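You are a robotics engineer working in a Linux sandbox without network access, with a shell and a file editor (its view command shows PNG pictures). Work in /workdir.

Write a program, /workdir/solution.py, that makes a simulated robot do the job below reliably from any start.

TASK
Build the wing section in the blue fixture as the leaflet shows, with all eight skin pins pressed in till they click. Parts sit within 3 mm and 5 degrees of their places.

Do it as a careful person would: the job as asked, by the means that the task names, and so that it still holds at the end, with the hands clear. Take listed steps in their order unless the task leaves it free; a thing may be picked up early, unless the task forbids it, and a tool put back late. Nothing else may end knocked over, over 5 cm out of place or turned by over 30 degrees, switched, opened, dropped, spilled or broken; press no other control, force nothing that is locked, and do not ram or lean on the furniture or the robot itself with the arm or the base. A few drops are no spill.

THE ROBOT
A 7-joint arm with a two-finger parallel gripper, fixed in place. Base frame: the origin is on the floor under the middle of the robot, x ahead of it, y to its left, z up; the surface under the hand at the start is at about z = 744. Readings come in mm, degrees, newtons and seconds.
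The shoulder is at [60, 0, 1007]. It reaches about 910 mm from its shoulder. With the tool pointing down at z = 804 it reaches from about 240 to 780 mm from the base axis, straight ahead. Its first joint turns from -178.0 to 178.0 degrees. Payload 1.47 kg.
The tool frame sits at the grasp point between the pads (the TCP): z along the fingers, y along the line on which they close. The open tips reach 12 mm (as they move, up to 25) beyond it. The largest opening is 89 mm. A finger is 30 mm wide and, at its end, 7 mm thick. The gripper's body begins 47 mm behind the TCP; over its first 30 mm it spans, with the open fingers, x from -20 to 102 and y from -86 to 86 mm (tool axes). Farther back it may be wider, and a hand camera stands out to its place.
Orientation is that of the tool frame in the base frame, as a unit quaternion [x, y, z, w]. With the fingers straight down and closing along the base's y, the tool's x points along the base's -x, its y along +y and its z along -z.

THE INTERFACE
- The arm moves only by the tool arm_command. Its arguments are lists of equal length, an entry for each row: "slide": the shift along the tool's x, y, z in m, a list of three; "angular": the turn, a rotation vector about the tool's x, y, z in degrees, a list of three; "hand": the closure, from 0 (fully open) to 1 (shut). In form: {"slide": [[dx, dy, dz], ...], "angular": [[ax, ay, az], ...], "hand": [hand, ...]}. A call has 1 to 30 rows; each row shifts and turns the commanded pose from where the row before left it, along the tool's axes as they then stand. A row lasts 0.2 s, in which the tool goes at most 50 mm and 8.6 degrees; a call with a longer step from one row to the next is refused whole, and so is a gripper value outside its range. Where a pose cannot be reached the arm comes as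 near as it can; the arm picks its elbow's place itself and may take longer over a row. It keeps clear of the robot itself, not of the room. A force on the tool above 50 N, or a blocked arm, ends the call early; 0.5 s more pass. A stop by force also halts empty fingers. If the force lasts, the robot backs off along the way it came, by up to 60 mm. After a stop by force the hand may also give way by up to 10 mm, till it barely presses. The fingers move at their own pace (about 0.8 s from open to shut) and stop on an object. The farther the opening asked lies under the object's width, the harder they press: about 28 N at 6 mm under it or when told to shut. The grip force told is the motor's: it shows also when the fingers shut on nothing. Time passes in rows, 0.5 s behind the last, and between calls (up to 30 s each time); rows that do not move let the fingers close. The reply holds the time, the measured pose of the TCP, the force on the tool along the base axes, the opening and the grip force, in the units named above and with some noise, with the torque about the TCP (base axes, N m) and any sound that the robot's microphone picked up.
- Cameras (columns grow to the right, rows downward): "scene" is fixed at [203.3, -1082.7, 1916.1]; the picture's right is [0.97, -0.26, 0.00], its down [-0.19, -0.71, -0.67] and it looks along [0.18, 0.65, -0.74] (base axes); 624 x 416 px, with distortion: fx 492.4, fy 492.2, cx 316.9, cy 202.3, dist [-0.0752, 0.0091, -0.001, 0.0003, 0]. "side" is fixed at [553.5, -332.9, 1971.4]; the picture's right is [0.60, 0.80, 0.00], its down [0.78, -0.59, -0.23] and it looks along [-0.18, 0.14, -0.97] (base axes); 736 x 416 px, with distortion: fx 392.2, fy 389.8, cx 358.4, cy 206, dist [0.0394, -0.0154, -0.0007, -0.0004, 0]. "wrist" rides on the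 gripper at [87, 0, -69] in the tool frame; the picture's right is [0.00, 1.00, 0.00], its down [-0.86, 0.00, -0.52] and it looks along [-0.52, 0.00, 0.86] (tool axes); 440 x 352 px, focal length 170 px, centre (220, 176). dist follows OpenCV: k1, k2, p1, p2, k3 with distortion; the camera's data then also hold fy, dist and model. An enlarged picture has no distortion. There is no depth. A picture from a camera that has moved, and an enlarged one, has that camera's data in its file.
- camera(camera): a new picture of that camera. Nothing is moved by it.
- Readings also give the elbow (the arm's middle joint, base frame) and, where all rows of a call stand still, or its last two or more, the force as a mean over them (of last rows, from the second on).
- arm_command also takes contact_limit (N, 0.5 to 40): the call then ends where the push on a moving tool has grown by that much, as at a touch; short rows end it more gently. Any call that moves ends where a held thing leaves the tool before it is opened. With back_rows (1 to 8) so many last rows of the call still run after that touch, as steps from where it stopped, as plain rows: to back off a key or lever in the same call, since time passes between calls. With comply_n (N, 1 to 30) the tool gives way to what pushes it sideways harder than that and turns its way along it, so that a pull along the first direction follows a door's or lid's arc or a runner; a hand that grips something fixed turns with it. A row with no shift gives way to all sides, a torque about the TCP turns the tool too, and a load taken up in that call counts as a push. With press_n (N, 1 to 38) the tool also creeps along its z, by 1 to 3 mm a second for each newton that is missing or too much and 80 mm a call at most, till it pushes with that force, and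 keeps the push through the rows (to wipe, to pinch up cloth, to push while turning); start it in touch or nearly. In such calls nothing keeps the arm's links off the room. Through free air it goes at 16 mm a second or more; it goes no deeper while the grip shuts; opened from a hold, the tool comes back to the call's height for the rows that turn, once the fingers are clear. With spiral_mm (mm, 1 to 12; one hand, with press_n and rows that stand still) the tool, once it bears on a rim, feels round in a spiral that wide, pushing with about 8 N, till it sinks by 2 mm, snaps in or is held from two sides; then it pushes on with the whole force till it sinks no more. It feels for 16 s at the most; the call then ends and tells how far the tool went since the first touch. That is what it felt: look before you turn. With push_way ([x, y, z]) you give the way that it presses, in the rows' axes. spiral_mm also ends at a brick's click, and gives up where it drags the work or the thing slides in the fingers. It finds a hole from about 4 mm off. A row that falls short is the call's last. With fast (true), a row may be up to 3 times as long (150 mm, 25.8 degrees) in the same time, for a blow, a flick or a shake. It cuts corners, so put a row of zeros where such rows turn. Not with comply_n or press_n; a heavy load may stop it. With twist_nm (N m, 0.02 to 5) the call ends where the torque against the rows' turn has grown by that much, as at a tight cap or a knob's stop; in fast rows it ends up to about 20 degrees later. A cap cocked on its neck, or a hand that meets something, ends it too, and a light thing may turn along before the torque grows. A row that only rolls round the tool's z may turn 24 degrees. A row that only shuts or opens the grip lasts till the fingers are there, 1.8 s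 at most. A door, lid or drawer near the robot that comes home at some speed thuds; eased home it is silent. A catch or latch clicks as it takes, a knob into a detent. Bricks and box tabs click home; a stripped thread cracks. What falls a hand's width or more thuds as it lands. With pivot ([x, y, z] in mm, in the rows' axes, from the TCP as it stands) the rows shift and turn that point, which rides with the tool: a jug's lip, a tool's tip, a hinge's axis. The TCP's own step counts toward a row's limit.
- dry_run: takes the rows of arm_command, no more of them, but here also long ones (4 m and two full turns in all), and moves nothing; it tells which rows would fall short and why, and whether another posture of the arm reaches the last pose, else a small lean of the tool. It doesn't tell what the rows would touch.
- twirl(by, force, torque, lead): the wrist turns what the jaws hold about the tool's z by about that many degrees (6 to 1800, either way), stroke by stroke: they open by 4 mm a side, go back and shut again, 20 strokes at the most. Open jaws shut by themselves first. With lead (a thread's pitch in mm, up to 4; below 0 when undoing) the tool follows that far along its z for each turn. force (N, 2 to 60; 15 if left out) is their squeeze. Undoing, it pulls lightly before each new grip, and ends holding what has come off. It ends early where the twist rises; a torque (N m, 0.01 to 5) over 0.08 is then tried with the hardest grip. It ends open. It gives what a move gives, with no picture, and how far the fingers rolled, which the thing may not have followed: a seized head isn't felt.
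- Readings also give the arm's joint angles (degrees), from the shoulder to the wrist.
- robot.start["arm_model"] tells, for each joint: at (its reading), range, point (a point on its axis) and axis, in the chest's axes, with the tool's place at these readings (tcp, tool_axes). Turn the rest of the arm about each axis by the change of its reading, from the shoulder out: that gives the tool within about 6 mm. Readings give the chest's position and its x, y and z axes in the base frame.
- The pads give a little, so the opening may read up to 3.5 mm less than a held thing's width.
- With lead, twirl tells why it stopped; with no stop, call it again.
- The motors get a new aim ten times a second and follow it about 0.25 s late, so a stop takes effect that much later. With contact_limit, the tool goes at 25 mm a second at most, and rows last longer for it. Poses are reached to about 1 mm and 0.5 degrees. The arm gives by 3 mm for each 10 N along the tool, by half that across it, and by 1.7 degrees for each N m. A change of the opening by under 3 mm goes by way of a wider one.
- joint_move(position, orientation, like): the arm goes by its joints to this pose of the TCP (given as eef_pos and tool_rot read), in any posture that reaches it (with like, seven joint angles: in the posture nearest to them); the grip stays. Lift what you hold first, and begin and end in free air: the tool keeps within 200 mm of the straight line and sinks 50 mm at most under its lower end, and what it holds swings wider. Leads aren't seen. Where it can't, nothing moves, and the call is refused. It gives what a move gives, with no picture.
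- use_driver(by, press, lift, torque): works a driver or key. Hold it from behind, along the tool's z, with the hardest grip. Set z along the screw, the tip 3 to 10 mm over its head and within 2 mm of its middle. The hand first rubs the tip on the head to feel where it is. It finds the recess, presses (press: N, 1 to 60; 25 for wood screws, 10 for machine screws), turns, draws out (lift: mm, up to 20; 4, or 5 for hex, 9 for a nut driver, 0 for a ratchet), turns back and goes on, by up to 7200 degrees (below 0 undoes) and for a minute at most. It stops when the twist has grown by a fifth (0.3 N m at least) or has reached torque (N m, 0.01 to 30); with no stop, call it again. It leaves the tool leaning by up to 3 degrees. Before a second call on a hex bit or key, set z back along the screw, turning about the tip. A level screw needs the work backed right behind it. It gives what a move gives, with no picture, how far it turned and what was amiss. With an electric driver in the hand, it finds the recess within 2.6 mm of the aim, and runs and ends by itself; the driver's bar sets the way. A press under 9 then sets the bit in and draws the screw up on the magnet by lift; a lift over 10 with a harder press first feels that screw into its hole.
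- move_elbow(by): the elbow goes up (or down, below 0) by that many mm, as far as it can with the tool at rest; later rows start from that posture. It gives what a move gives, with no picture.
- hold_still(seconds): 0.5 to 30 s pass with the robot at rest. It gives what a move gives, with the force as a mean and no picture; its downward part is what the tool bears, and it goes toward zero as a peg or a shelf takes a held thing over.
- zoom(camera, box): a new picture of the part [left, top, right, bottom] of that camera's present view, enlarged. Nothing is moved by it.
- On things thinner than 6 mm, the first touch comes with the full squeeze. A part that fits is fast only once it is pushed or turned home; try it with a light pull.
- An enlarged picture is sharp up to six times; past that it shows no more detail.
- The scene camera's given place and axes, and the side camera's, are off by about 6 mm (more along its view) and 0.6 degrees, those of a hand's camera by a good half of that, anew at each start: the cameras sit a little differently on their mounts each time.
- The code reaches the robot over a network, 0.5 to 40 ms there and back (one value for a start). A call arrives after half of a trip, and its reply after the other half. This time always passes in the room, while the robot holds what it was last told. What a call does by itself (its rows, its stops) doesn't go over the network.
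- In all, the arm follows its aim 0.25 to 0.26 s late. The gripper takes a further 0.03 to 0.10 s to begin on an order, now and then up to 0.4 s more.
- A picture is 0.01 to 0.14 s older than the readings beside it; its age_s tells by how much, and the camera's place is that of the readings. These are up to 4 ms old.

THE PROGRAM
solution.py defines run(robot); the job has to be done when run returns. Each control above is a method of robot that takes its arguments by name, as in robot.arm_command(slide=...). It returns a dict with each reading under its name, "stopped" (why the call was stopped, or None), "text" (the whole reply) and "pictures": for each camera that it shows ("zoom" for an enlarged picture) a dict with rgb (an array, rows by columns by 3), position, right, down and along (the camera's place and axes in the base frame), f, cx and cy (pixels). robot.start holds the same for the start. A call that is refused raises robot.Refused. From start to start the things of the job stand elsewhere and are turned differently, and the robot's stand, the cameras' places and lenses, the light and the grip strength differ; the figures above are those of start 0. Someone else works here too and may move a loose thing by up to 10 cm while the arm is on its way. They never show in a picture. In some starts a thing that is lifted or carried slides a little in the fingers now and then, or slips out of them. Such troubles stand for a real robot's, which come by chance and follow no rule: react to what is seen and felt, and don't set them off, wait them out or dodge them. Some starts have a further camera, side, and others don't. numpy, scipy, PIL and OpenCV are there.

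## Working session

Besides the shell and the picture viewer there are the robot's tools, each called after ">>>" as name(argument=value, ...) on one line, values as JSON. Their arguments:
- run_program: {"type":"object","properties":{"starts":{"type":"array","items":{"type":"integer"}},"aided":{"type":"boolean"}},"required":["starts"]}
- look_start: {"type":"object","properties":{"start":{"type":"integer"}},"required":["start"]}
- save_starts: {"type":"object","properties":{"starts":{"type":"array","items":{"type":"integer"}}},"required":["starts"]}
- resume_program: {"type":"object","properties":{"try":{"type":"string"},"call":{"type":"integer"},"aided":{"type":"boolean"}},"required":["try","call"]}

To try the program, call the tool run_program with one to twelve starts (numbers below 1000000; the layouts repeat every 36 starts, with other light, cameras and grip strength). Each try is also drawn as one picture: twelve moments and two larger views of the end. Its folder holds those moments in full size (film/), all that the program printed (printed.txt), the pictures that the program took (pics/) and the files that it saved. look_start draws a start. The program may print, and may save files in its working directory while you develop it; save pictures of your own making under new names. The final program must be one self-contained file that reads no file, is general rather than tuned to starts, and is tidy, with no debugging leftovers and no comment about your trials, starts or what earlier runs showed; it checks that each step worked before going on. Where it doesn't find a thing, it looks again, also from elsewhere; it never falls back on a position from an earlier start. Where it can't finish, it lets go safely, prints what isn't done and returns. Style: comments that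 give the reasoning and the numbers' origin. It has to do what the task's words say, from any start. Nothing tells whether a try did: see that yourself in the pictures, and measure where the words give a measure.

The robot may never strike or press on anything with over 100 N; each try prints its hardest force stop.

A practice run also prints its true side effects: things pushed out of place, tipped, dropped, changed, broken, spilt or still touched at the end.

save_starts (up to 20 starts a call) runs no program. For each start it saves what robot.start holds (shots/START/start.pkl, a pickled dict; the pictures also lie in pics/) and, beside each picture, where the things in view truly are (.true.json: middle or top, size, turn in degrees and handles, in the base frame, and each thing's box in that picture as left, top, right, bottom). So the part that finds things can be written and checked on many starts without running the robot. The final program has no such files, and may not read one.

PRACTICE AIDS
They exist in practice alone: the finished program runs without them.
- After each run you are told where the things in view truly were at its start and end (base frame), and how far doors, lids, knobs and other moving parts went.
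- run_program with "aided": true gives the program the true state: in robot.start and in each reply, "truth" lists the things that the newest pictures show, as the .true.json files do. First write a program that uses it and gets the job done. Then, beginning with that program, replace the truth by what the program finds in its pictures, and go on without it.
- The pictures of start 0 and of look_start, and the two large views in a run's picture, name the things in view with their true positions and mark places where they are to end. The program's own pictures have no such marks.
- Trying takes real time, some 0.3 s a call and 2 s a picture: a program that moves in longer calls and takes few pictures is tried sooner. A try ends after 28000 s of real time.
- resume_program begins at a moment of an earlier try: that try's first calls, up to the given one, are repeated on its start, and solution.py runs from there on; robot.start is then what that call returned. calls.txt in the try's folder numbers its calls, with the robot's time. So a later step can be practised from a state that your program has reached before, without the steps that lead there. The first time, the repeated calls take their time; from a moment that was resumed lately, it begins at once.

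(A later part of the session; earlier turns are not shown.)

```bash
cd /workdir; cat src/60_job*
```

```text
# ---------------------------------------------------------------- the job

LOOK_HEIGHT = 110  # from this far over its grip the camera sees a whole part
CARRY = 85  # a carried part's underside goes this high over the fixture's plate: 20 over the dowels
TOUCH = 8  # N; ends a descent, well under the 16 N at which a part slides in the fingers
HOME = 4.5  # the guides stop a misplaced part 7 mm or more above its seat; its height in the hand is good to 3
MOST_TRIES, MOST_SETBACKS = 70, 12  # the 18 parts take 18 tries if all goes well
MOST_GRASPS = 7  # a part that has been taken so often is moved about no more
# Where to try next when a part lands on its guides; their chamfers catch about 2 mm.
FEEL = [(0, 0), (0, 0), (1.5, 0), (-1.5, 0), (0, 1.5), (0, -1.5)]


class Grasp:
    """A plan for one part: the grip, the opening, the way up from there, and the pose to bring it to."""

    def __init__(self, part, grip, opening, up, cost):
        self.part, self.grip, self.opening, self.up, self.cost = part, grip, opening, up, cost
        self.goal = self.purpose = None  # "seat", "stand" (a slot to take it from afresh) or "aside" (on the bench)

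    def above(self, distance):
        return pose(distance * self.up) @ self.part.T @ self.grip.start


class Job:
    def __init__(self, robot):
        self.robot = robot
        self.arm = Arm(robot)
        self.scene = Scene(robot, self.arm)
        self.width = 0  # of the held part between the pads
        self.setbacks = 0

    # ---- getting about

    def travel(self, goal):
        """Go by the joints to a pose in free air, by way of a point further in or higher up if something is in the way."""
        arm, scene = self.arm, self.scene
        q_goal = arm.posture(goal)
        if q_goal is None:
            raise Setback("a pose is out of reach")
        route = [(goal, q_goal)]
        if scene.bench is not None:
            relief, points = scene.relief(scene.bench, 700), hand_points(np.eye(4), arm.gap)[::3]
            if scene.held:
                points = np.vstack([points, apply(scene.grip, scene.held.kind.shape.points[::2])])

            def room(legs):
                stops = [arm.joints] + [q for _, q in legs]
                return min(relief.room(apply(arm.forward(a + s * (b - a))[0], points), 12)
                           for a, b in zip(stops, stops[1:]) for s in np.linspace(0, 1, 14)[1:-1])

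            middle, best = arm.forward((arm.joints + q_goal) / 2)[0], room(route)
            for inward, up in ((0, 50), (80, 20), (80, 90), (160, 40), (160, 140), (100, 220), (220, 240)):
                if best > 8:
                    break
                via = pose(-inward * arm.outward(middle[:3, 3]) + (0, 0, up)) @ middle
                if arm.reaches(via):
                    detour = [(via, arm.posture(via)), (goal, q_goal)]
                    if room(detour) > best:
                        route, best = detour, room(detour)
            if len(route) > 1 or best < 8: devlog('route', len(route), best)  #DEV
        devdrop(self, 'travel', route)  #DEV
        for T, q in route:
            arm.swing(T, q)
            if arm.stopped:
                raise Setback("stopped on the way: " + arm.stopped)

    def look(self, target, distance, yaw, pitch):
        """Take the camera to a viewpoint, or to the nearest one that the arm reaches with room to spare."""
        arm, scene = self.arm, self.scene
        T = scene.viewpoint(target, distance, yaw, pitch)
        relief = scene.stand is not None and scene.relief(scene.bench, 700)
        for inward, up in sorted(((i, u) for i in range(-180, 400, 30) for u in (0, 50, 100, 160)), key=norm):
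            at = pose(-inward * arm.outward(T[:3, 3]) + (0, 0, up)) @ T
            if arm.reaches(at) and (not relief or relief.room(hand_points(at, arm.gap), 20) > 25):
                return self.travel(at)
        raise Setback("no viewpoint is within reach")

    # ---- finding things

    def find_fixture(self):
        """The start's pictures give places to look at; failing those, the camera sweeps the space in front of the robot."""
        scene, arm = self.scene, self.arm
        views = [View(picture) for picture in self.robot.start["pictures"].values()]
        places = [T[:3, 3] for T in scene.fixture_guesses(views, (400, 0), 650, 2)]
        places = [p for p in places if 250 < norm(p[:2]) < 850]
        places += [apply(turn("z", a), (480, 0, BENCH_Z)) for a in (0, 45, -45, 90, -90)]
        arm.fingers(0)  # shut fingers hide least
        for place in places:
            self.look(place, 420, heading(arm.outward(place)), 12)
            view = scene.picture()
            scene.fixture = scene.confirm_fixture(view, place)
            if scene.fixture is not None:
                return view
        raise GiveUp("the blue fixture is nowhere to be seen")

    def survey(self):
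        """Look the bench over from above the stand's top, then the fixture from close by, and list the parts."""
        scene = self.scene
        views = [self.find_fixture()]
        F, yaw = scene.fixture, heading(scene.fixture[:, 0])
        for y in (420, 200, -200, -420):
            self.look(apply(F, (110, y, -12)), 440, yaw, 16)
            views += [scene.picture(), scene.picture(apply(F, [(-180, y, 0), (220, y, 0)]))]
        scene.calibrate(views)
        scene.find_bench(views)
        scene.find_stand(views)
        for turned, pitch in ((0, 15), (90, -13), (-90, -13), (0, -13)):
            self.look(apply(scene.fixture, (10, 0, 0)), 290, yaw + turned, pitch)
            views.append(scene.picture(apply(scene.fixture, FIXTURE.corners)))
        if scene.calibrate(views) < 0.7:
            raise GiveUp("the fixture doesn't match its pictures well enough to work on")
        scene.find_holders(views)
        scene.find_loose(views)
        for x, y in ((0, -400), (0, 420), (280, -400), (280, 420), (-60, -200), (-60, 200)):
            if scene.missing():
                self.look(apply(F, (x, y, -12)), 400, yaw, 5 + x / 12)
                views += [scene.picture(), scene.picture(apply(F, [(x - 180, y, 0), (x + 180, y, 0)]))]
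                scene.find_bench(views)
                scene.find_holders(views)
                scene.find_loose(views)
        if scene.missing():
            raise GiveUp("not found: " + ", ".join(scene.missing()))

    def views_of(self, target, distance, radius):
        """Pictures of a spot from four sides, each some 30 degrees off the vertical where the arm allows."""
        yaw, views = heading(self.arm.outward(target)), []
        around = target + radius * np.array([(1, 0, 0), (-1, 0, 0), (0, 1, 0), (0, -1, 0)])
        for turned, pitch in ((70, -12), (0, -10), (0, 30), (-70, -12)):
            self.look(target, distance, yaw + turned, pitch)
            views.append(self.scene.picture(around))
        return views

    def hunt(self, part):
        """Search for a lost part: where it was last known, then all over the bench; and measure it from close by."""
        scene, kind = self.scene, part.kind
        self.arm.fingers(0)
        radius = 50 if kind is PIN else 150
        x, y, _ = apply(inv(scene.bench), part.middle())
        views = self.views_of(apply(scene.bench, (x, y, 20)), 330, radius + 100)
        T, score = scene.locate(part, views, (x - 240, x + 240, y - 240, y + 240), 3)
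        for everywhere in (False, True):
            if everywhere:
                views = []
                for x, y in [(x, y) for y in (-450, -150, 150, 450) for x in ((-40, 200) if y % 600 == 150 else (200, -40))]:
                    self.look(apply(scene.bench, (x, y, 0)), 400, heading(scene.bench[:, 0]), 5 + x / 12)
                    views.append(scene.picture())
                T, score = scene.locate(part, views, scene.extent, 4)
            if score > 0.3:
                x, y, z = apply(inv(scene.bench), apply(T, kind.middle))
                close = self.views_of(apply(scene.bench, (x, y, z)), 170 + radius / 2, max(radius, 90))
                T, score = scene.locate(part, close, (x - radius, x + radius, y - radius, y + radius), 2 if kind is PIN else 3)
                devlog('hunt', kind.name, apply(inv(scene.fixture), T[:3, 3]), T[:3, 2], score); devtruth(self, part, T)  #DEV
                if score > 0.6:
                    part.T, part.lost = T, False
                    if slant(T[:3, 2]) < 0.1 and kind not in (RIB, PIN):
                        part.rest = T
                    return
        raise GiveUp(f"a {kind.name} has gone astray and can't be found")

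    # ---- taking a part

    def awkwardness(self, T):
        """A cost for a hand that is tilted, or turned away from the pose with its camera outward."""
        turned = heading(T[..., 0]) - heading(self.arm.outward(T[..., :3, 3]))
        return slant(-T[..., 2]) / 8 + abs((turned + 180) % 360 - 180) / 200

    def grasps(self, parts, grips):
        """All ways to take one of these parts for which the hand has room and reach, the best first."""
        arm, scene, options, reliefs, ready = self.arm, self.scene, [], {}, []
        for part in parts:
            if part.askew() or not scene.covered(apply(part.T, part.kind.ridge), scene.strays()):
                starts = part.T @ np.array([grip.start for grip in grips])
                options += [(cost + grip.cost + 3 * part.tried.count(grip.cost), part, grip)
                            for cost, grip, lean in zip(self.awkwardness(starts), grips, slant(-starts[..., 2])) if lean < 63]
        for cost, part, grip in sorted(options, key=lambda option: option[0]):
            while ready and ready[0].cost <= cost:
                yield ready.pop(0)
            T = part.T @ grip.start
            if not arm.stretches_to(T):
                continue
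            # The hand comes the steepest way that keeps the part between the open fingers.
            up = unit(np.round(25 * ((0, 0, 1) - T[2, 1] * T[:3, 1])) / 25)
            key = part, *up
            if key not in reliefs:
                reliefs[key] = scene.relief(frame_along(part.middle(), up), 300)
            # (opening to spare, room beside the fingers, cost): a finger's place is good to 1.5 mm.
            for spare, margin, penalty in ((14, 5, 0), (10, 3, 0.5), (7, 2, 1.5), (5, 1, 3.5)):
                opening = min(grip.span + spare, FULL_GAP)
                if reliefs[key].room(hand_points(T, opening), margin) > 0.5:
                    if arm.reaches(T) and arm.reaches(pose(LOOK_HEIGHT * up) @ T):
                        ready = sorted(ready + [Grasp(part, grip, opening, up, cost + penalty)], key=lambda grasp: grasp.cost)
                    break
        yield from ready

    def targets(self, part, seat):
        """Where a part may be set in upright, as (pose, relief round it, cost, purpose).

        Its seat, unless a stray part lies there; and for a fallen rib the rack's free slots, to be taken afresh from.
        """
        scene, kind = self.scene, part.kind
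        places = [(seat, 0, "seat", scene.strays())]
        if kind is RIB and part.askew():
            places += [(scene.rack @ slot @ way, 3, "stand", scene.parts) for slot in SLOTS for way in (np.eye(4), shift(20) @ turn("z", 180))]
        return [(T, scene.relief(level(T), 260, [part]), cost, purpose) for T, cost, purpose, others in places
                if not scene.covered(apply(T, kind.ridge - (0, 0, kind.top)), [p for p in others if p is not part])]

    def plan(self, targets):
        """The best way to take a part so that the hand also has room at one of that part's targets."""
        arm, best, best_cost = self.arm, None, np.inf
        parts = [part for part in targets if targets[part]]
        for grasp in self.grasps(parts, parts[0].kind.grips) if parts else []:
            if grasp.cost >= best_cost:
                break
            kind = grasp.part.kind
            for (target, relief, extra, purpose), same in product(targets[grasp.part], kind.turns):
                there = target @ same @ grasp.grip.T
                short = self.shortfall(relief, there, grasp.grip.width)
                cost = grasp.cost + extra + (short > 0) + self.awkwardness(there) / 2
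                if short <= kind.early and cost < best_cost and arm.reaches(there) and arm.reaches(shift(z=70) @ there):
                    best, best_cost, grasp.goal, grasp.purpose = grasp, cost, target @ same, purpose
        return best

    def places_for(self, grasp):
        """Where a part might be moved to, near places sooner than far ones, each with the poses that it passes on the bench."""
        scene, part, kind = self.scene, grasp.part, grasp.part.kind
        if grasp.grip.drag:
            for distance in (30, 60, 100, 150):
                for way in circle(0, 0, 1, 12):
                    yield [shift(*(s * way)) @ part.T for s in range(5, distance + 1, 5)]
            return
        flat = scene.laid_flat(kind, part.T)
        flat = turn("z", -heading(flat[:, kind.axis])) @ shift(*-apply(flat, kind.middle)[:2], -scene.bench[2, 3]) @ flat
        if kind in (RIB, SPAR) and abs(flat[2, 1]) > 0.9:  # on its side: across the rack's teeth, a finger gets under its edge
            for y, yaw in product((-60, 60, -45, 45, -25, 25, 0), (0, 180)):
                yield [scene.rack @ shift(10, y, 21.5) @ turn("z", yaw) @ flat]
        x0, x1, y0, y1 = scene.extent
        spots = np.random.default_rng(0).uniform((x0, y0, 0, 0), (x1, y1, 360, 500), (20000, 4))  # x, y, heading, luck
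        distance = norm(spots[:, :2] - apply(inv(scene.bench), part.middle())[:2], axis=1)
        for x, y, yaw, _ in spots[np.argsort(distance + spots[:, 3])]:
            yield [scene.bench @ shift(x, y) @ turn("z", yaw) @ flat]

    def plan_aside(self, part, targets):
        """For a part that can't be taken as it lies: a way to move it to where it can be, or at least off the fixture."""
        arm, scene, kind, now, fallback = self.arm, self.scene, part.kind, part.T, None
        relief = scene.relief(scene.bench, 700, [part])
        liftable = [grip for grip in kind.handles if not grip.drag]
        for grasp in list(islice(self.grasps([part], kind.handles + (kind.grips if part.askew() else [])), 4)):
            body = np.vstack([kind.shape.points, hand_points(grasp.grip.T, grasp.opening)])
            trials = 0
            for path in self.places_for(grasp):
                goal, T = path[-1], path[-1] @ grasp.grip.T
                points = apply(goal, kind.shape.points[::3])
                if (relief.room(points, 3 if grasp.grip.drag else 8) < -1 or not scene.on_bench(points, 25)
                        or any(relief.room(apply(S, body), 0) < -1 for S in path)
                        or not (arm.reaches(T) and arm.reaches(shift(z=100) @ T))):
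                    continue
                part.T, trials = goal, trials + 1
                works = self.plan({part: targets}) or grasp.grip.drag and next(self.grasps([part], liftable), None)
                part.T = now
< truncated lines 260-286 >
...re; it may have been moved since it was last seen."""
        scene = self.scene
        for _ in range(3):
            grasp = self.choose(kind, seat)
            part = grasp.part
            devgrasp(self, grasp)  #DEV
            self.travel(grasp.above(LOOK_HEIGHT))
            self.arm.fingers(grasp.opening)
            if part.askew():  # it was just measured from four sides
                free, spread = (1, 1, 0.3, 0.3, 0.3, 0.5), None
            else:
                free = {PIN: (3, 3, 0.3, 1, 1, 0), RIB: (10, 3, 0.3, 1.5, 0.1, 1)}.get(kind, ON_BENCH)
                spread = None if kind in (PIN, RIB) else (60, 10, 0, 0, 0, 3)
            T, score = scene.measure(part, part.T, level(part.T), [scene.portrait(kind, part.T)], free, spread)
            moved = norm(offset(part.T, T)[:3])
            devlog('hover', kind.name, offset(part.T, T), score); devtruth(self, part, T)  #DEV
            if score < (0.5 if part.askew() else 0.72):
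                part.lost = True
                raise Setback(f"a {kind.name} is not where it was")
            part.rest, part.T = part.rest if part.askew() else T, T
            if moved < 3:
                return grasp
        raise Setback(f"the {kind.name}'s place is uncertain")

    def take(self, grasp):
        """Come down, grip, and see that the part is between the fingers as planned."""
        arm, scene, part, grip = self.arm, self.scene, grasp.part, grasp.grip
        try:
            part.lost = True  # till it is known to be in the hand
            part.tried.append(grip.cost)
            arm.move(grasp.above(60))
            if not arm.move(grasp.above(0), step=10, contact_limit=TOUCH) and norm(offset(grasp.above(0), arm.T)[:3]) > 2.5:
                raise Setback(f"the fingers met something on the way down to a {part.kind.name}")
            if grip.sink and not arm.stopped:
                arm.move(grasp.above(-grip.sink), step=1, contact_limit=3)
            # The pads square the part up and centre it; only its shift and tilt between them stay as they were.
            slip = offset(grasp.above(0), arm.T) * (1, 0, 1, 0, 1, 0)
            if grip.span > grip.width:  # slowly, so that the part has time to turn
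                arm.fingers(grip.width + 3, rows=round((grip.span - grip.width) / 4))
            arm.fingers(0)
            devlog('grasped', arm.gap, arm.force, slip)  #DEV
            if abs(arm.gap - grip.width) > PAD_GIVE:
                raise Setback(f"the fingers shut to {arm.gap} mm, not on the {part.kind.name}")
            scene.held, scene.grip, self.width = part, inv(grip.T @ nudge(slip)), grip.width
            if self.measure_hold() > (10 if grip.span == grip.width else 25):
                raise Setback(f"the {part.kind.name} does not lie between the fingers as planned")
        except Setback:
            scene.held = None
            arm.fingers(grasp.opening)
            arm.move(pose(70 * grasp.up) @ arm.aim)
            raise
        part.T, part.lost = arm.T @ scene.grip, False

    def lift(self, grasp):
        arm = self.arm
        arm.move(pose(15 * grasp.up) @ arm.aim, step=8)
        self.check_hold()
        if grasp.part.kind is PIN:
            self.glide(grasp.goal[:3, 3])
        arm.rise(self.climb(arm.aim))
        devdrop(self, 'lift')  #DEV
        self.check_hold()

    def glide(self, toward):
        """Carry the held part low over the bench as far as there is room: a pin that falls from higher up bounces away."""
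        arm, scene = self.arm, self.scene
        arm.rise(8, step=8)
        devdrop(self, 'socket')  #DEV
        relief = scene.relief(scene.bench, 700)
        points = np.vstack([hand_points(arm.aim, self.width), apply(arm.aim @ scene.grip, scene.held.kind.shape.points)])[::2]
        line, moves = (toward - arm.aim[:3, 3]) * (1, 1, 0), [np.zeros(3)]
        for angle in (0, 12, -12, 24, -24, 36, -36):
            for s in range(10, int(norm(line)), 10):
                move = apply(turn("z", angle), s * unit(line))
                if relief.room(points + move, 4 if s < 100 else 35) < 3 or not arm.stretches_to(pose(move) @ arm.aim):
                    break
                moves.append(move)
        move = min(moves, key=lambda move: norm(line - move))
        devlog('glide', move, norm(line)); devdrop(self, 'glide', move)  #DEV
        if not arm.move(pose(move) @ arm.aim, step=30):
            raise Setback("stopped on the way: " + arm.stopped)

    def move_aside(self, grasp):
        """Drag or carry the held part to its goal on the bench."""
        arm, scene, part = self.arm, self.scene, grasp.part
        if grasp.grip.drag:
            arm.move(pose(grasp.goal[:3, 3] - part.T[:3, 3] + (0, 0, 1)) @ arm.aim, step=5, contact_limit=15)
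        else:
            self.lift(grasp)
            self.carry_over(grasp.goal)
            arm.move(shift(z=12) @ grasp.goal @ inv(scene.grip), step=12)
            arm.rise(-25, step=3, contact_limit=4)
        self.let_go()
        part.lost = True

    def climb(self, T):
        """How far the tool must rise from T for the held part to clear the work. Pins stand 40 mm over the skin."""
        scene = self.scene
        lowest = min(apply(T @ scene.grip, scene.held.kind.shape.points)[:, 2].min(), hand_points(T, self.width)[:, 2].min())
        return max(15, scene.fixture[2, 3] + CARRY + 20 * (scene.held.kind is PIN) - lowest)

    def holding(self):
        return self.arm.gap > max(self.width - PAD_GIVE, 1.5)

    def check_hold(self):
        if not self.holding():
            raise Setback(f"the {self.scene.held.kind.name} slipped out of the fingers")

    def measure_hold(self):
        """See how the part sits in the fingers, and tell by how many mm that has changed."""
        scene, kind, before = self.scene, self.scene.held.kind, self.scene.grip
        self.check_hold()
        view = scene.portrait(kind, self.arm.T @ before, margin=5)
        scene.grip, score = scene.in_fingers(view)
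        devlog('hold', offset(shift(z=18), scene.grip @ inv(before) @ shift(z=18)), score); devtruth(self, scene.held, view.tool @ scene.grip)  #DEV
        return norm(apply(scene.grip, kind.middle) - apply(before, kind.middle))

    # ---- setting it in

    def carry_over(self, target):
        home = target @ inv(self.scene.grip)
        self.travel(shift(z=self.climb(home)) @ home)
        self.measure_hold()

    def lower(self, target):
        """Bring the held part down into its guides, feeling about where it lands on them. Tells whether it got in."""
        arm, scene, kind = self.arm, self.scene, self.scene.held.kind
        relief = scene.relief(level(target), 260)
        self.carry_over(target)
        arm.snapped = False
        for dx, dy in FEEL:
            home = target @ shift(dx, dy) @ inv(scene.grip)
            short = self.shortfall(relief, home, self.width)
            arm.move(shift(z=kind.lead + 7) @ home, step=12)
            self.check_hold()
            arm.move(shift(z=short or -4) @ home, step=4, contact_limit=TOUCH)
            self.check_hold()
            if kind is PIN and not short and offset(target, arm.T @ scene.grip)[2] < 7:
                for _ in range(2):  # its last 3 mm take about 10 N, and the snap itself may end a push
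                    arm.move(shift(z=-8) @ home, step=2, contact_limit=14)
                    devlog('push', offset(target, arm.T @ scene.grip), arm.force, bool(arm.stopped))  #DEV
                    if arm.force[2] > 8:
                        break
            if arm.snapped and kind is PIN:
                return True
            self.measure_hold()
            d = offset(target, arm.T @ scene.grip)
            devlog('in', (dx, dy), d, 'short', short, arm.force, bool(arm.stopped))  #DEV
            if d[2] < min(short, kind.early) + HOME and slant((arm.T @ scene.grip)[:3, 2]) < (10 if kind is PIN else 3):
                return True
            arm.move(shift(z=kind.lead + 7) @ home, step=6)
            self.measure_hold()
        return False

    def let_go(self):
        arm, scene = self.arm, self.scene
        scene.held.T = arm.T @ scene.grip
        arm.fingers(self.width + 7)
        scene.held = None
        arm.rise(20, step=8)
        arm.rise(max(15, scene.fixture[2, 3] + 130 - hand_points(arm.aim, arm.gap)[:, 2].min()))

    def press(self, part, point, force):
        """Push down on a point of a part with the shut finger tips."""
        arm = self.arm
        arm.fingers(0)
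        poses = [level(part.T) @ turn("z", a) @ fingers_down() for a in (0, 180)]
        T = pose(point - part.T[:3, 3]) @ min(poses, key=self.awkwardness)
        self.travel(shift(z=45) @ T)
        arm.move(shift(z=8) @ T, step=12)
        arm.move(shift(z=-22) @ T, step=3, contact_limit=force)
        devlog('press', offset(T, arm.T), arm.force, bool(arm.stopped))  #DEV
        arm.move(shift(z=70) @ T, step=15)

    def inspect(self, part, seat):
        """Look at a part in its seat from aside, where its height shows. Gives its offset, or None if it isn't there."""
        arm, scene, kind = self.arm, self.scene, part.kind
        arm.fingers(0)
        if kind is PIN:
            self.look(apply(seat, kind.middle), 170, heading(arm.outward(seat[:3, 3])), -15)
        else:
            poses = [seat @ turn("z", a) @ shift(0, y, 130) @ fingers_down() for a in (0, 180) for y in (-100, 100)]
            relief = scene.relief(scene.bench, 400)
            poses = [T for T in poses if arm.reaches(T) and relief.room(hand_points(T, 0), 20) > 25]
            self.travel(min(poses, key=lambda T: abs(arm.posture(T) - arm.joints).max()))
        free = (0.7, 0.7, 4, 2, 2, 0) if kind is PIN else (2, 0.5, 5, 1, 3, 0.3)
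        part.T, score = scene.measure(part, seat, seat, [scene.portrait(kind, seat)], free, (4, 1, 20, 0, 8, 0))
        d = offset(seat, part.T)
        devlog('seated', kind.name, d, score); devtruth(self, part)  #DEV
        return d if score > 0.65 and norm(d[:2]) < 3 else None

    def push_home(self, part, seat):
        """See that a part that is in its guides is right down, and push it where it is not."""
        kind = part.kind
        for pushes in range(4):
            d = self.inspect(part, seat)
            if d is None:
                break
            # A pitch of 1 degree lifts the end of a long part by 2 mm.
            part.clicked |= self.arm.snapped
            if (d[2] < 1 and (part.clicked or pushes > 1)) if kind is PIN else d[2] + 2 * abs(d[4]) < 2.5:
                part.T = part.seat = part.rest = seat
                self.arm.snapped = False
                return
            along = 0 if kind is PIN else np.clip(-20 * d[4], -45, 45)
            self.press(part, apply(part.T, (along, 35 * (kind is SKIN), kind.top)), 20 + 5 * pushes if kind is PIN else 15)
        part.lost = True
        raise Setback(f"the {kind.name} does not sit in its place")

    def tidy_up(self):
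        """After a setback: put a part that is still held back where it was taken, or else note where it fell."""
        arm, part = self.arm, self.scene.held
        if part is None:
            return
        if self.holding():
            try:
                arm.rise(self.climb(arm.aim))
                self.lower(part.T)
            except Setback as why:
                print(f"It can't be put back: {why}")
        if self.holding():
            arm.rise(-200, step=10, contact_limit=4)  # never let go in the air
        self.let_go()
        part.lost = True

    def fit_in(self, kind, seat):
        """Do the next thing that it takes to fill this seat."""
        scene = self.scene
        for part in scene.parts:
            if part.lost:
                self.hunt(part)
        loose = [(p, seat @ same) for p in scene.parts if p.kind is kind and p.seat is None for same in kind.turns]
        part, there = min(loose, key=lambda pair: norm(offset(pair[1], pair[0].T)))
        d = offset(there, part.T)
        if norm(d[:2]) > 3 or slant(part.T[:3, 2]) > 8 or d[2] > kind.lead - 2:  # none stands in the seat's guides yet
            grasp = self.approach(kind, seat)
            self.take(grasp)
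            if grasp.purpose == "aside":
                return self.move_aside(grasp)
            part, there = grasp.part, grasp.goal
            self.lift(grasp)
            if not self.lower(there):
                if kind is SPAR and len(self.open_seats(SPAR)) == 2:  # till a spar holds them, the ribs can lean
                    self.doubt(RIB)
                raise Setback(f"the {kind.name} won't go into its place")
            self.let_go()
            if grasp.purpose == "stand":
                part.T = part.rest = there
                return
        self.push_home(part, there)

    def doubt(self, kind):
        """Have the seated parts of this kind inspected again."""
        for part in self.scene.parts:
            if part.kind is kind:
                part.seat = None

    def open_seats(self, kind):
        filled = [part.seat[:3, 3] for part in self.scene.parts if part.kind is kind and part.seat is not None]
        seats = [self.scene.fixture @ seat for seat in kind.seats]
        return [seat for seat in seats if not any(norm(seat[:3, 3] - p) < 5 for p in filled)]

    def build(self):
        """Fill the seats in the leaflet's order. After a setback the layer is checked again before it is covered."""
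        self.survey()
        shaken = set()
        for _ in range(MOST_TRIES):
            kind = next((kind for kind in STEPS if self.open_seats(kind) or kind in shaken), None)
            if kind is None:
                return
            if devstop(self, kind): return  #DEV
            if not self.open_seats(kind):
                shaken.remove(kind)
                self.doubt(kind)
            try:
                self.fit_in(kind, self.open_seats(kind)[0])
            except Setback as why:
                print(f"Trying again: {why}")
                devlog('SETBACK', why)  #DEV
                self.setbacks += 1
                self.tidy_up()
                if self.setbacks > MOST_SETBACKS:
                    raise GiveUp("too much has gone wrong") from why
                shaken.add(kind)
        raise GiveUp("the work makes no headway")

    def leave(self):
        """Put down what is still held, and take the hand up and away from the work."""
        self.tidy_up()
        self.arm.rise(80, contact_limit=15)

    def undone(self):
        seated = [part.kind for part in self.scene.parts if part.seat is not None]
        return [f"{len(kind.seats) - seated.count(kind)} x {kind.name}" for kind in STEPS if seated.count(kind) < len(kind.seats)]


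def run(robot):
    job = Job(robot)
    try:
        job.build()
    except (GiveUp, Setback, robot.Refused) as why:
        print(f"Stopping: {why}")
    finally:
        job.leave()
    print("Not in place: " + ", ".join(job.undone()) if job.undone() else "The wing section is built and all eight pins are home.")
```

```bash
cd /workdir; sed -n 255,292p src/60_job.py; cat src/50_scene.py
```

```text
                        or not (arm.reaches(T) and arm.reaches(shift(z=100) @ T))):
                    continue
                part.T, trials = goal, trials + 1
                works = self.plan({part: targets}) or grasp.grip.drag and next(self.grasps([part], liftable), None)
                part.T = now
                grasp = copy(grasp)
                grasp.goal, grasp.purpose = goal, "aside"
                if works:
                    return grasp
                fallback = fallback or grasp
                if trials == 60:
                    break
        return fallback if scene.on_fixture(part) else None

    def choose(self, kind, seat):
        """The next grasp. A stray part goes first where that can be done: more parts round it would only box it in."""
        loose = [p for p in self.scene.parts if p.kind is kind and p.seat is None]
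        for askew in (True, False):
            targets = {part: self.targets(part, seat) for part in loose if part.askew() == askew}
            asides = (self.plan_aside(part, targets[part]) for part in targets if len(part.tried) < MOST_GRASPS)
            grasp = self.plan(targets) or next(filter(None, asides), None)
            if grasp:
                return grasp
        raise GiveUp(f"there is no way to take the next {kind.name}")

    @staticmethod
    def shortfall(relief, T, width):
        """How far above the pose T the hand has to stop, to have room for letting go."""
        return max(0, 1.5 - relief.room(hand_points(T, width + 7), 2))

    def approach(self, kind, seat):
        """Choose a grasp, hover over the part and measure it there; it may have been moved since it was last seen."""
        scene = self.scene
        for _ in range(3):
            grasp = self.choose(kind, seat)
            part = grasp.part
            devgrasp(self, grasp)  #DEV
            self.travel(grasp.above(LOOK_HEIGHT))
# ---------------------------------------------------------------- what is where

BENCH_Z = 744  # the task's figure for the surface; the fixture's fit then measures it
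CAMERA_AT = np.array([87.0, 0, -69])  # the hand camera in the tool's frame, from the task
MOUNT_SLACK = (4, 4, 6, 0.6, 0.6, 0.6)  # how far off its stated place it may sit (mm, degrees)
ON_BENCH = (10, 10, 0.3, 0.1, 0.1, 5)  # how a thing that lies flat may differ from where it was last seen


class GiveUp(Exception):
    """The job can't be finished."""


class Part:
    def __init__(self, kind, T):
        self.kind, self.T = kind, T
        self.rest = T  # where it last stood as it should: a safe place to put it back
        self.seat = None  # its seat in the fixture, once it is known to sit there
        self.lost = False  # it isn't at T any more, but likely near there
        self.tried = []  # the sorts of grip that it was taken with, by their costs: another sort is liked better next time
        self.clicked = False  # a pin was heard to snap home

    def middle(self):
        return apply(self.T, self.kind.middle)

    def askew(self):
        """Whether it lies otherwise than where it last stood properly."""
        d = offset(self.rest, self.T)
        return norm(d[:3]) > 6 or slant(self.T[:3, 2]) > 6


class Scene:
    """The hand camera and the model of the bench that is built from its pictures."""

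    def __init__(self, robot, arm):
        self.robot, self.arm = robot, arm
        first = View(robot.start["pictures"]["wrist"])
        self.mount = inv(arm.T) @ first.T  # the camera as stated, in the tool's frame
        self.bias = np.zeros(3)  # between the camera's stated place and the tool's readings, in the base frame
        self.eye = np.eye(4)  # the camera as it really sits, against its stated pose
        self.cast = None
        self.pairs = []
        self.fixture = self.bench = self.extent = self.beyond = self.rack = self.bar = self.stand = None
        self.parts = []
        self.held = None  # the part in the fingers
        self.grip = None  # its pose in the tool's frame

    # ---- pictures

    def picture(self, of=None):
        """A picture from the hand camera, enlarged on the points `of` if there are any."""
        if of is None:
            shot = self.robot.camera(camera="wrist")["pictures"]["wrist"]
        else:
            wide = self.robot.start["pictures"]["wrist"]
            size = np.array(wide["rgb"].shape[1::-1])
            uv = Camera(self.arm.T @ self.mount @ self.eye, wide["f"], (wide["cx"], wide["cy"]), *size).project(of)
            lo, hi = np.clip(uv.min(0) - 12, 0, size), np.clip(uv.max(0) + 12, 0, size)
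            half = size / 2 * np.clip(np.max((hi - lo) / size), 0.25, 1)
            middle = np.clip((lo + hi) / 2, half, size - half)
            shot = self.robot.zoom(camera="wrist", box=np.r_[middle - half, middle + half].round().astype(int).tolist())["pictures"]["zoom"]
        view = View(shot, self.cast)
        view.stated = view.T
        self.pairs.append((self.arm.T, view.stated))
        self.place_view(view)
        devpic(self, view, shot)  #DEV
        return view

    def place_view(self, view):
        view.T = pose(-self.bias) @ view.stated @ self.eye
        view.tool = pose(-self.bias) @ view.stated @ inv(self.mount)
        view.hand = [(hand_shape(round(self.arm.gap)), view.tool)]

    def viewpoint(self, target, distance, yaw, pitch, above=14):
        """A tool pose whose camera sees the target from that far, `above` degrees over the picture's middle.

        The camera's side of the hand points to the heading yaw, and pitch tips the fingers that way.
        """
        R = (turn("z", yaw) @ turn("y", -pitch) @ turn("x", 180))[:3, :3]
        sight = self.mount[:3, :3] @ (0, -np.sin(np.radians(above)), np.cos(np.radians(above)))
        return pose(target - R @ (CAMERA_AT + distance * sight), R)

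    # ---- the model

    def bodies(self, without=()):
        fixed = [(FIXTURE, self.fixture), (DOWELS, self.fixture), (RACK, self.rack), (BAR, self.bar), (STAND, self.stand)]
        loose = [(p.kind.shape, p.T) for p in self.parts if p is not self.held and p not in without and not p.lost]
        return [(shape, T) for shape, T in fixed if T is not None] + loose

    def relief(self, frame, reach, without=()):
        return Relief(self.bodies(without) + [(BENCH, self.bench)], frame, reach)

    def fixture_guesses(self, views, around, reach, count):
        """Poses at which a blue plate of the fixture's size shows in the views."""
        grid = from_above(pose((around[0], around[1], 0)), -reach, reach, -reach, reach, 6)
        z = BENCH_Z + 12
        places = best_places(level_map(views, "blue", grid, z), grid, z, rectangle(120, 149), count)
        return [T @ shift(-11) if T[:3, 0] @ self.arm.outward(T[:3, 3]) > 0 else T @ turn("z", 180) @ shift(-11) for T in places]

    def confirm_fixture(self, view, near):
        """The fixture's pose if it is in this view. Only the combs and posts tell which way round it is."""
        tries = []
        for guess in self.fixture_guesses([view], near, 400, 1):
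            for T in (guess, guess @ shift(22) @ turn("z", 180)):
                T = fit(Shape(PLATE, 5), T, [view], (15, 15, 15, 1, 1, 4), search=(8, 5, 4))[0]
                tries.append(fit(FIXTURE, T, [view], (5, 5, 5, 1, 1, 2), search=(2.5, 2.5))[:2])
        T, score = max(tries, key=lambda t: t[1], default=(None, 0))
        devlog('confirm', [round(t[1], 2) for t in tries])  #DEV
        return pose(T[:3, 3]) @ turn("z", heading(T[:, 0])) if score > 0.65 else None

    def calibrate(self, views):
        """Fit the fixture's pose and the camera's seat on its mount together, and tie the camera to the tool's readings.

        Views from far apart fix the camera's turn; views with the hand turned and tipped fix its shift.
        """
        free = (20, 20, 15, 0, 0, 4)
        T, _, first = fit(Shape(PLATE, 5), self.fixture, views, free, search=(10, 6, 4, 2.5), eye=MOUNT_SLACK)
        T, score, second = fit(FIXTURE, T, views, free, search=(2.5,) * 4, eye=MOUNT_SLACK)
        self.eye = self.eye @ first @ second
        # stated place = reading + bias + R @ mount; the last three rows lean on the task's figures where the poses say little.
        A = np.vstack([np.c_[tool[:3, :3], np.eye(3)] for tool, _ in self.pairs] + [0.3 * np.eye(3, 6)])
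        b = np.concatenate([stated[:3, 3] - tool[:3, 3] for tool, stated in self.pairs] + [0.3 * CAMERA_AT])
        solution = np.linalg.lstsq(A, b, rcond=None)[0]
        turned = Rotation.from_matrix([tool[:3, :3].T @ stated[:3, :3] for tool, stated in self.pairs]).mean()
        self.fixture = pose(self.bias - solution[3:]) @ T
        self.bench = self.fixture @ shift(z=-12)
        self.mount, self.bias = pose(solution[:3], turned.as_matrix()), solution[3:]
        self.cast = np.median([view.wood_cast() for view in views], 0)
        for view in views:
            self.place_view(view)
            view.cast, view.maps = self.cast, {}
        devlog('calib', self.fixture[:3, 3], heading(self.fixture[:, 0]), score, offset(np.eye(4), self.eye), solution)  #DEV
        return score

    def find_bench(self, views):
        """The bench top's outline: the hull of the wood that joins up with the fixture."""
        grid = from_above(self.bench, -500, 800, -900, 900, 5)
        wood = cv2.morphologyEx((level_map(views, "wood", grid, self.bench[2, 3]) > 0.5).astype(np.uint8), cv2.MORPH_OPEN, np.ones((3, 3)))
        patches = cv2.findContours(cv2.dilate(wood, np.ones((9, 9))), cv2.RETR_EXTERNAL, cv2.CHAIN_APPROX_SIMPLE)[0]
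        if not patches:
            raise GiveUp("the bench top can't be made out")
        rim = apply(inv(self.bench), grid.on_level(max(patches, key=cv2.contourArea)[:, 0] + 0.5, self.bench[2, 3]))
        lo, hi = rim.min(0) + 20, rim.max(0) - 20  # less what it was grown by
        self.extent = x0, x1, y0, y1 = lo[0], hi[0], lo[1], hi[1]
        # The grey floor would pass for aluminium, so all that lies beyond the bench's edges is blanked out.
        far = 2000
        self.beyond = Shape([(None, box(*sides, -1, 0)) for sides in ((-far, x0 + 8, -far, far), (x1 - 8, far, -far, far),
                                                                      (-far, far, -far, y0 + 8), (-far, far, y1 - 8, far))])
        devlog('bench', np.array(self.extent))  #DEV

    def search(self, views, shape, colour, outline, height, rests, count, region=None, free=ON_BENCH, without=()):
        """Find a shape by its colour and outline at some height over the bench.

        rests: its possible poses relative to the outline. Gives (score, pose) pairs, the best first.
        """
        grid = from_above(self.bench, *(region or self.extent), 3)
        z, known, found = self.bench[2, 3] + height, self.bodies(without), []
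        field = level_map(views, colour, grid, z, known + [(self.beyond, self.bench)])
        for place in best_places(field, grid, z, outline, count):
            near = sorted(views, key=lambda v: norm(v.T[:3, 3] - place[:3, 3]) / v.f + 9 * ~v.inside(v.project(place[:3, 3]), 20))[:3]
            for rest in rests:
                T, score, _ = fit(shape, place @ shift(z=-height) @ rest, near, free, known, search=(8, 4, 2.5, 2.5))
                found.append((score, T))
        found.sort(key=lambda f: -f[0])
        devlog('search', colour, [(round(s, 2), apply(inv(self.fixture), T[:3, 3]).round()) for s, T in found[:4]])  #DEV
        return found

    def find_stand(self, views):
        """The leaflet's stand, by its white front edge behind the fixture: the one tall thing near the work."""
        rests = [turn("z", a) @ shift(-15) for a in (0, 180)]
        found = self.search(views, STAND, "white", rectangle(15, 210), 4, rests, 3, (140,) + self.extent[1:])
        self.stand = next((T for score, T in found if T[:3, 0] @ self.bench[:3, 0] > 0 and score > 0.5), None)

    def find_holders(self, views):
        """The rack with its ribs and the bar with its pins, each fitted as one body."""
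        if self.rack is None:  # seen from one side the green is smeared, so the neighbouring slots are tried too
            loaded = Shape(sum((placed(RIB_BODY, T) for T in SLOTS), RACK_BODY), 6)
            rests = [turn("z", a) @ shift(-12.5, y) for a in (0, 180) for y in (-30, 0, 30)]
            for score, T in self.search(views, loaded, "green", rectangle(112, 75), 35, rests, 1)[:1]:
                if score > 0.62:
                    self.rack = T
                    self.parts += [Part(RIB, T @ slot) for slot in SLOTS]
        if self.bar is None:
            loaded = Shape(sum((placed(PIN_BODY, T) for T in SOCKETS), BAR_BODY))
            for score, T in self.search(views, loaded, "white", rectangle(146, 14), 20, [np.eye(4)], 4)[:1]:
                if score > 0.62:
                    self.bar = T
                    self.parts += [Part(PIN, T @ socket) for socket in SOCKETS]

    def find_loose(self, views):
        """The skin, the stringers and the spars where they lie on the bench; each hides from the next search."""
        for kind, outline, height, rest in ((SKIN, np.array(SKIN_OUTLINE, float), 3, 0), (STRINGER, rectangle(122, 6), 8, 6),
                                            (SPAR, rectangle(122, 7), 36, 0)):
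            missing = len(kind.seats) - sum(p.kind is kind for p in self.parts)
            if not missing:
                continue
            for score, T in self.search(views, kind.shape, kind.colour, outline, height, [shift(z=rest)], missing + 2):
                twin = any(p.kind is kind and abs(offset(p.T, T)[1]) < 12 and norm(offset(p.T, T)[:3]) < 200 for p in self.parts)
                if missing and score > 0.55 and not twin:
                    self.parts.append(Part(kind, T))
                    missing -= 1

    def missing(self):
        return [kind.name for kind in STEPS if sum(p.kind is kind for p in self.parts) < len(kind.seats)]

    # ---- single parts

    def measure(self, part, T, frame, views, free, spread=None, likely=()):
        """Fit a part to the views, starting at T. Gives its pose and the score.

        free is what it may be off by in the axes of `frame`. Larger moves are tried too: the `likely` ones, and
        a search within `spread`. They have to fit clearly better, the more so the larger they are.
        """
        local, others = inv(frame) @ T, self.bodies([part])
        shape = part.kind.shape.placed(local)
        fits = [fit(shape, frame, views, free, others, (8, 4, 2.5, 2.5, 2.5))]
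        fits += [fit(shape, frame @ move, views, free, others, (8, 4, 2.5, 2.5)) for move in likely]
        if spread is not None:
            start = scan(shape, part.kind.colour, [frame], spread, views, others)[0]
            fits.append(fit(shape, start, views, free, others, (4, 2.5, 2.5, 2.5)))
        found, score, _ = max(fits, key=lambda f: f[1] - 0.025 * (f is not fits[0]) - 0.001 * norm(offset(frame, f[0])))
        if found is not fits[0][0]: devlog('   scanned', offset(fits[0][0], found), fits[0][1], score)  #DEV
        return found @ local, score

    def in_fingers(self, view):
        """The held part's pose in the tool's frame, and the score.

        The pads fix three of its six freedoms: it can slide along the tool's x and z and turn about y.
        Its weight pulls it down, which is nearly along the camera's view and easily taken for a smaller move.
        """
        kind, pads = self.held.kind, view.tool @ shift(z=18)
        free = (3, 0.3, 2, 0.15, 2, 2 if kind is SKIN else 0.15)
        spread = (6, 0, 12, 0, 30, 0) if kind is PIN else (50, 0, 8, 0, 15, 10 * (kind is SKIN))
        down = -pads[2, :3] * (1, 0, 1)
        slides = product((6, 12), [0]) if kind is PIN else product((4, 8, 12, 16), (0, -4, 4))
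        likely = [pose(slide * down) @ turn("y", pitch) for slide, pitch in slides]
        T, score = self.measure(self.held, view.tool @ self.grip, pads, [view], free, spread, likely)
        return inv(view.tool) @ T, score

    def portrait(self, kind, T, margin=12):
        """A picture enlarged on a part at the pose T."""
        lo, hi = kind.shape.corners.min(0) - margin, kind.shape.corners.max(0) + margin
        return self.picture(apply(T, [(x, y, z) for x in (lo[0], hi[0]) for y in (lo[1], hi[1]) for z in (lo[2], hi[2])]))

    def locate(self, part, views, region, cell):
        """Find a part in any pose within a region of the bench. Gives its pose and the score.

        The long axis of a blob of its colour gives all but the roll about that axis, which is tried in steps.
        """
        kind, others = part.kind, self.bodies([part]) + [(self.beyond, self.bench)]
        shape = kind.shape.placed(pose(-kind.middle))
        heights = self.bench[2, 3] + np.arange(cell / 2, 125, cell)
        to_axis = inv(frame_along((0, 0, 0), np.eye(3)[kind.axis]))
        rolls = range(0, 360 // len(kind.rolls), 30)
        best = part.T, 0.0
        spread = {PIN: (6, 6, 12, 40, 40, 0), SKIN: (8, 8, 8, 15, 15, 10)}.get(kind, (40, 10, 10, 20, 6, 6))
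        for blob in unexplained(views, "red" if kind is SKIN else kind.colour, others, from_above(self.bench, *region, cell), heights):
            if kind is SKIN:  # much on the bench is white, but only its knob is red
                groups = [[pose(blob.mean(0) - (0, 0, 13)) @ turn("z", a) for a in range(0, 180, 15)]]
            else:
                axis = np.linalg.eigh(np.cov(blob.T))[1][:, 2] if len(blob) > 3 else np.array([1.0, 0, 0])
                groups = [[frame_along(blob.mean(0), s * axis) @ turn("z", roll) @ to_axis for roll in rolls] for s in (1, -1)]
            for start in [T for guesses in groups for T in scan(shape, kind.colour, guesses, spread, views, others, keep=2)]:
                T, score, _ = fit(shape, start, views, (8, 5, 5, 10, 10, 0 if kind is PIN else 5), others, (6, 4, 2.5, 2.5))
                T = T @ pose(-kind.middle)
                devlog('   blob', len(blob), apply(inv(self.fixture), T[:3, 3]).round(), T[:3, 2], score)  #DEV
                if score > best[1] and apply(T, kind.shape.points)[:, 2].min() > self.bench[2, 3] - 5:
                    best = T, score
            if best[1] > 0.85:
                break
        # Of the poses that look the same, name the one whose top points up most. Lying flat is likeliest.
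        T = max((best[0] @ turn("xyz"[kind.axis], roll) for roll in kind.rolls), key=lambda S: S[2, 2] - (kind is PIN) * S[2, 0])
        flat = self.laid_flat(kind, T)
        flat, score = self.measure(part, flat, pose(apply(flat, kind.middle)), views, (5, 5, 1, 0.1, 0.1, 3))
        devlog('   flat', score, best[1])  #DEV
        if score > best[1] - 0.04 and norm(offset(flat, self.laid_flat(kind, flat))) < 2.5:
            return self.laid_flat(kind, flat), score
        return T, best[1]

    def laid_flat(self, kind, T):
        """The nearest pose in which the part lies flat on the bench."""
        up = np.eye(3)[np.argmax(abs(T[2, :3]))]
        axis = np.cross(up * np.sign(T[2, :3] @ up), T[2, :3])
        flat = T @ pose(kind.middle) @ nudge(np.r_[0, 0, 0, unit(axis) * np.degrees(np.arcsin(norm(axis)))]) @ pose(-kind.middle)
        return shift(z=self.bench[2, 3] - apply(flat, kind.shape.points)[:, 2].min()) @ flat

    def on_bench(self, points, margin):
        x, y, _ = apply(inv(self.bench), points).T
        x0, x1, y0, y1 = self.extent
        return min(x.min() - x0, x1 - x.max(), y.min() - y0, y1 - y.max()) > margin

    def on_fixture(self, part):
        return np.all(abs(apply(inv(self.fixture), part.middle())[:2] - (11, 0)) < (121, 150))

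    def strays(self):
        return [p for p in self.parts if p.seat is None and p.askew()]

    @staticmethod
    def covered(points, parts):
        """Whether one of these parts lies over any of the points."""
        return bool(parts) and Relief([(p.kind.shape, p.T) for p in parts], pose(points.mean(0)), 150).room(points, 0) < 0
```

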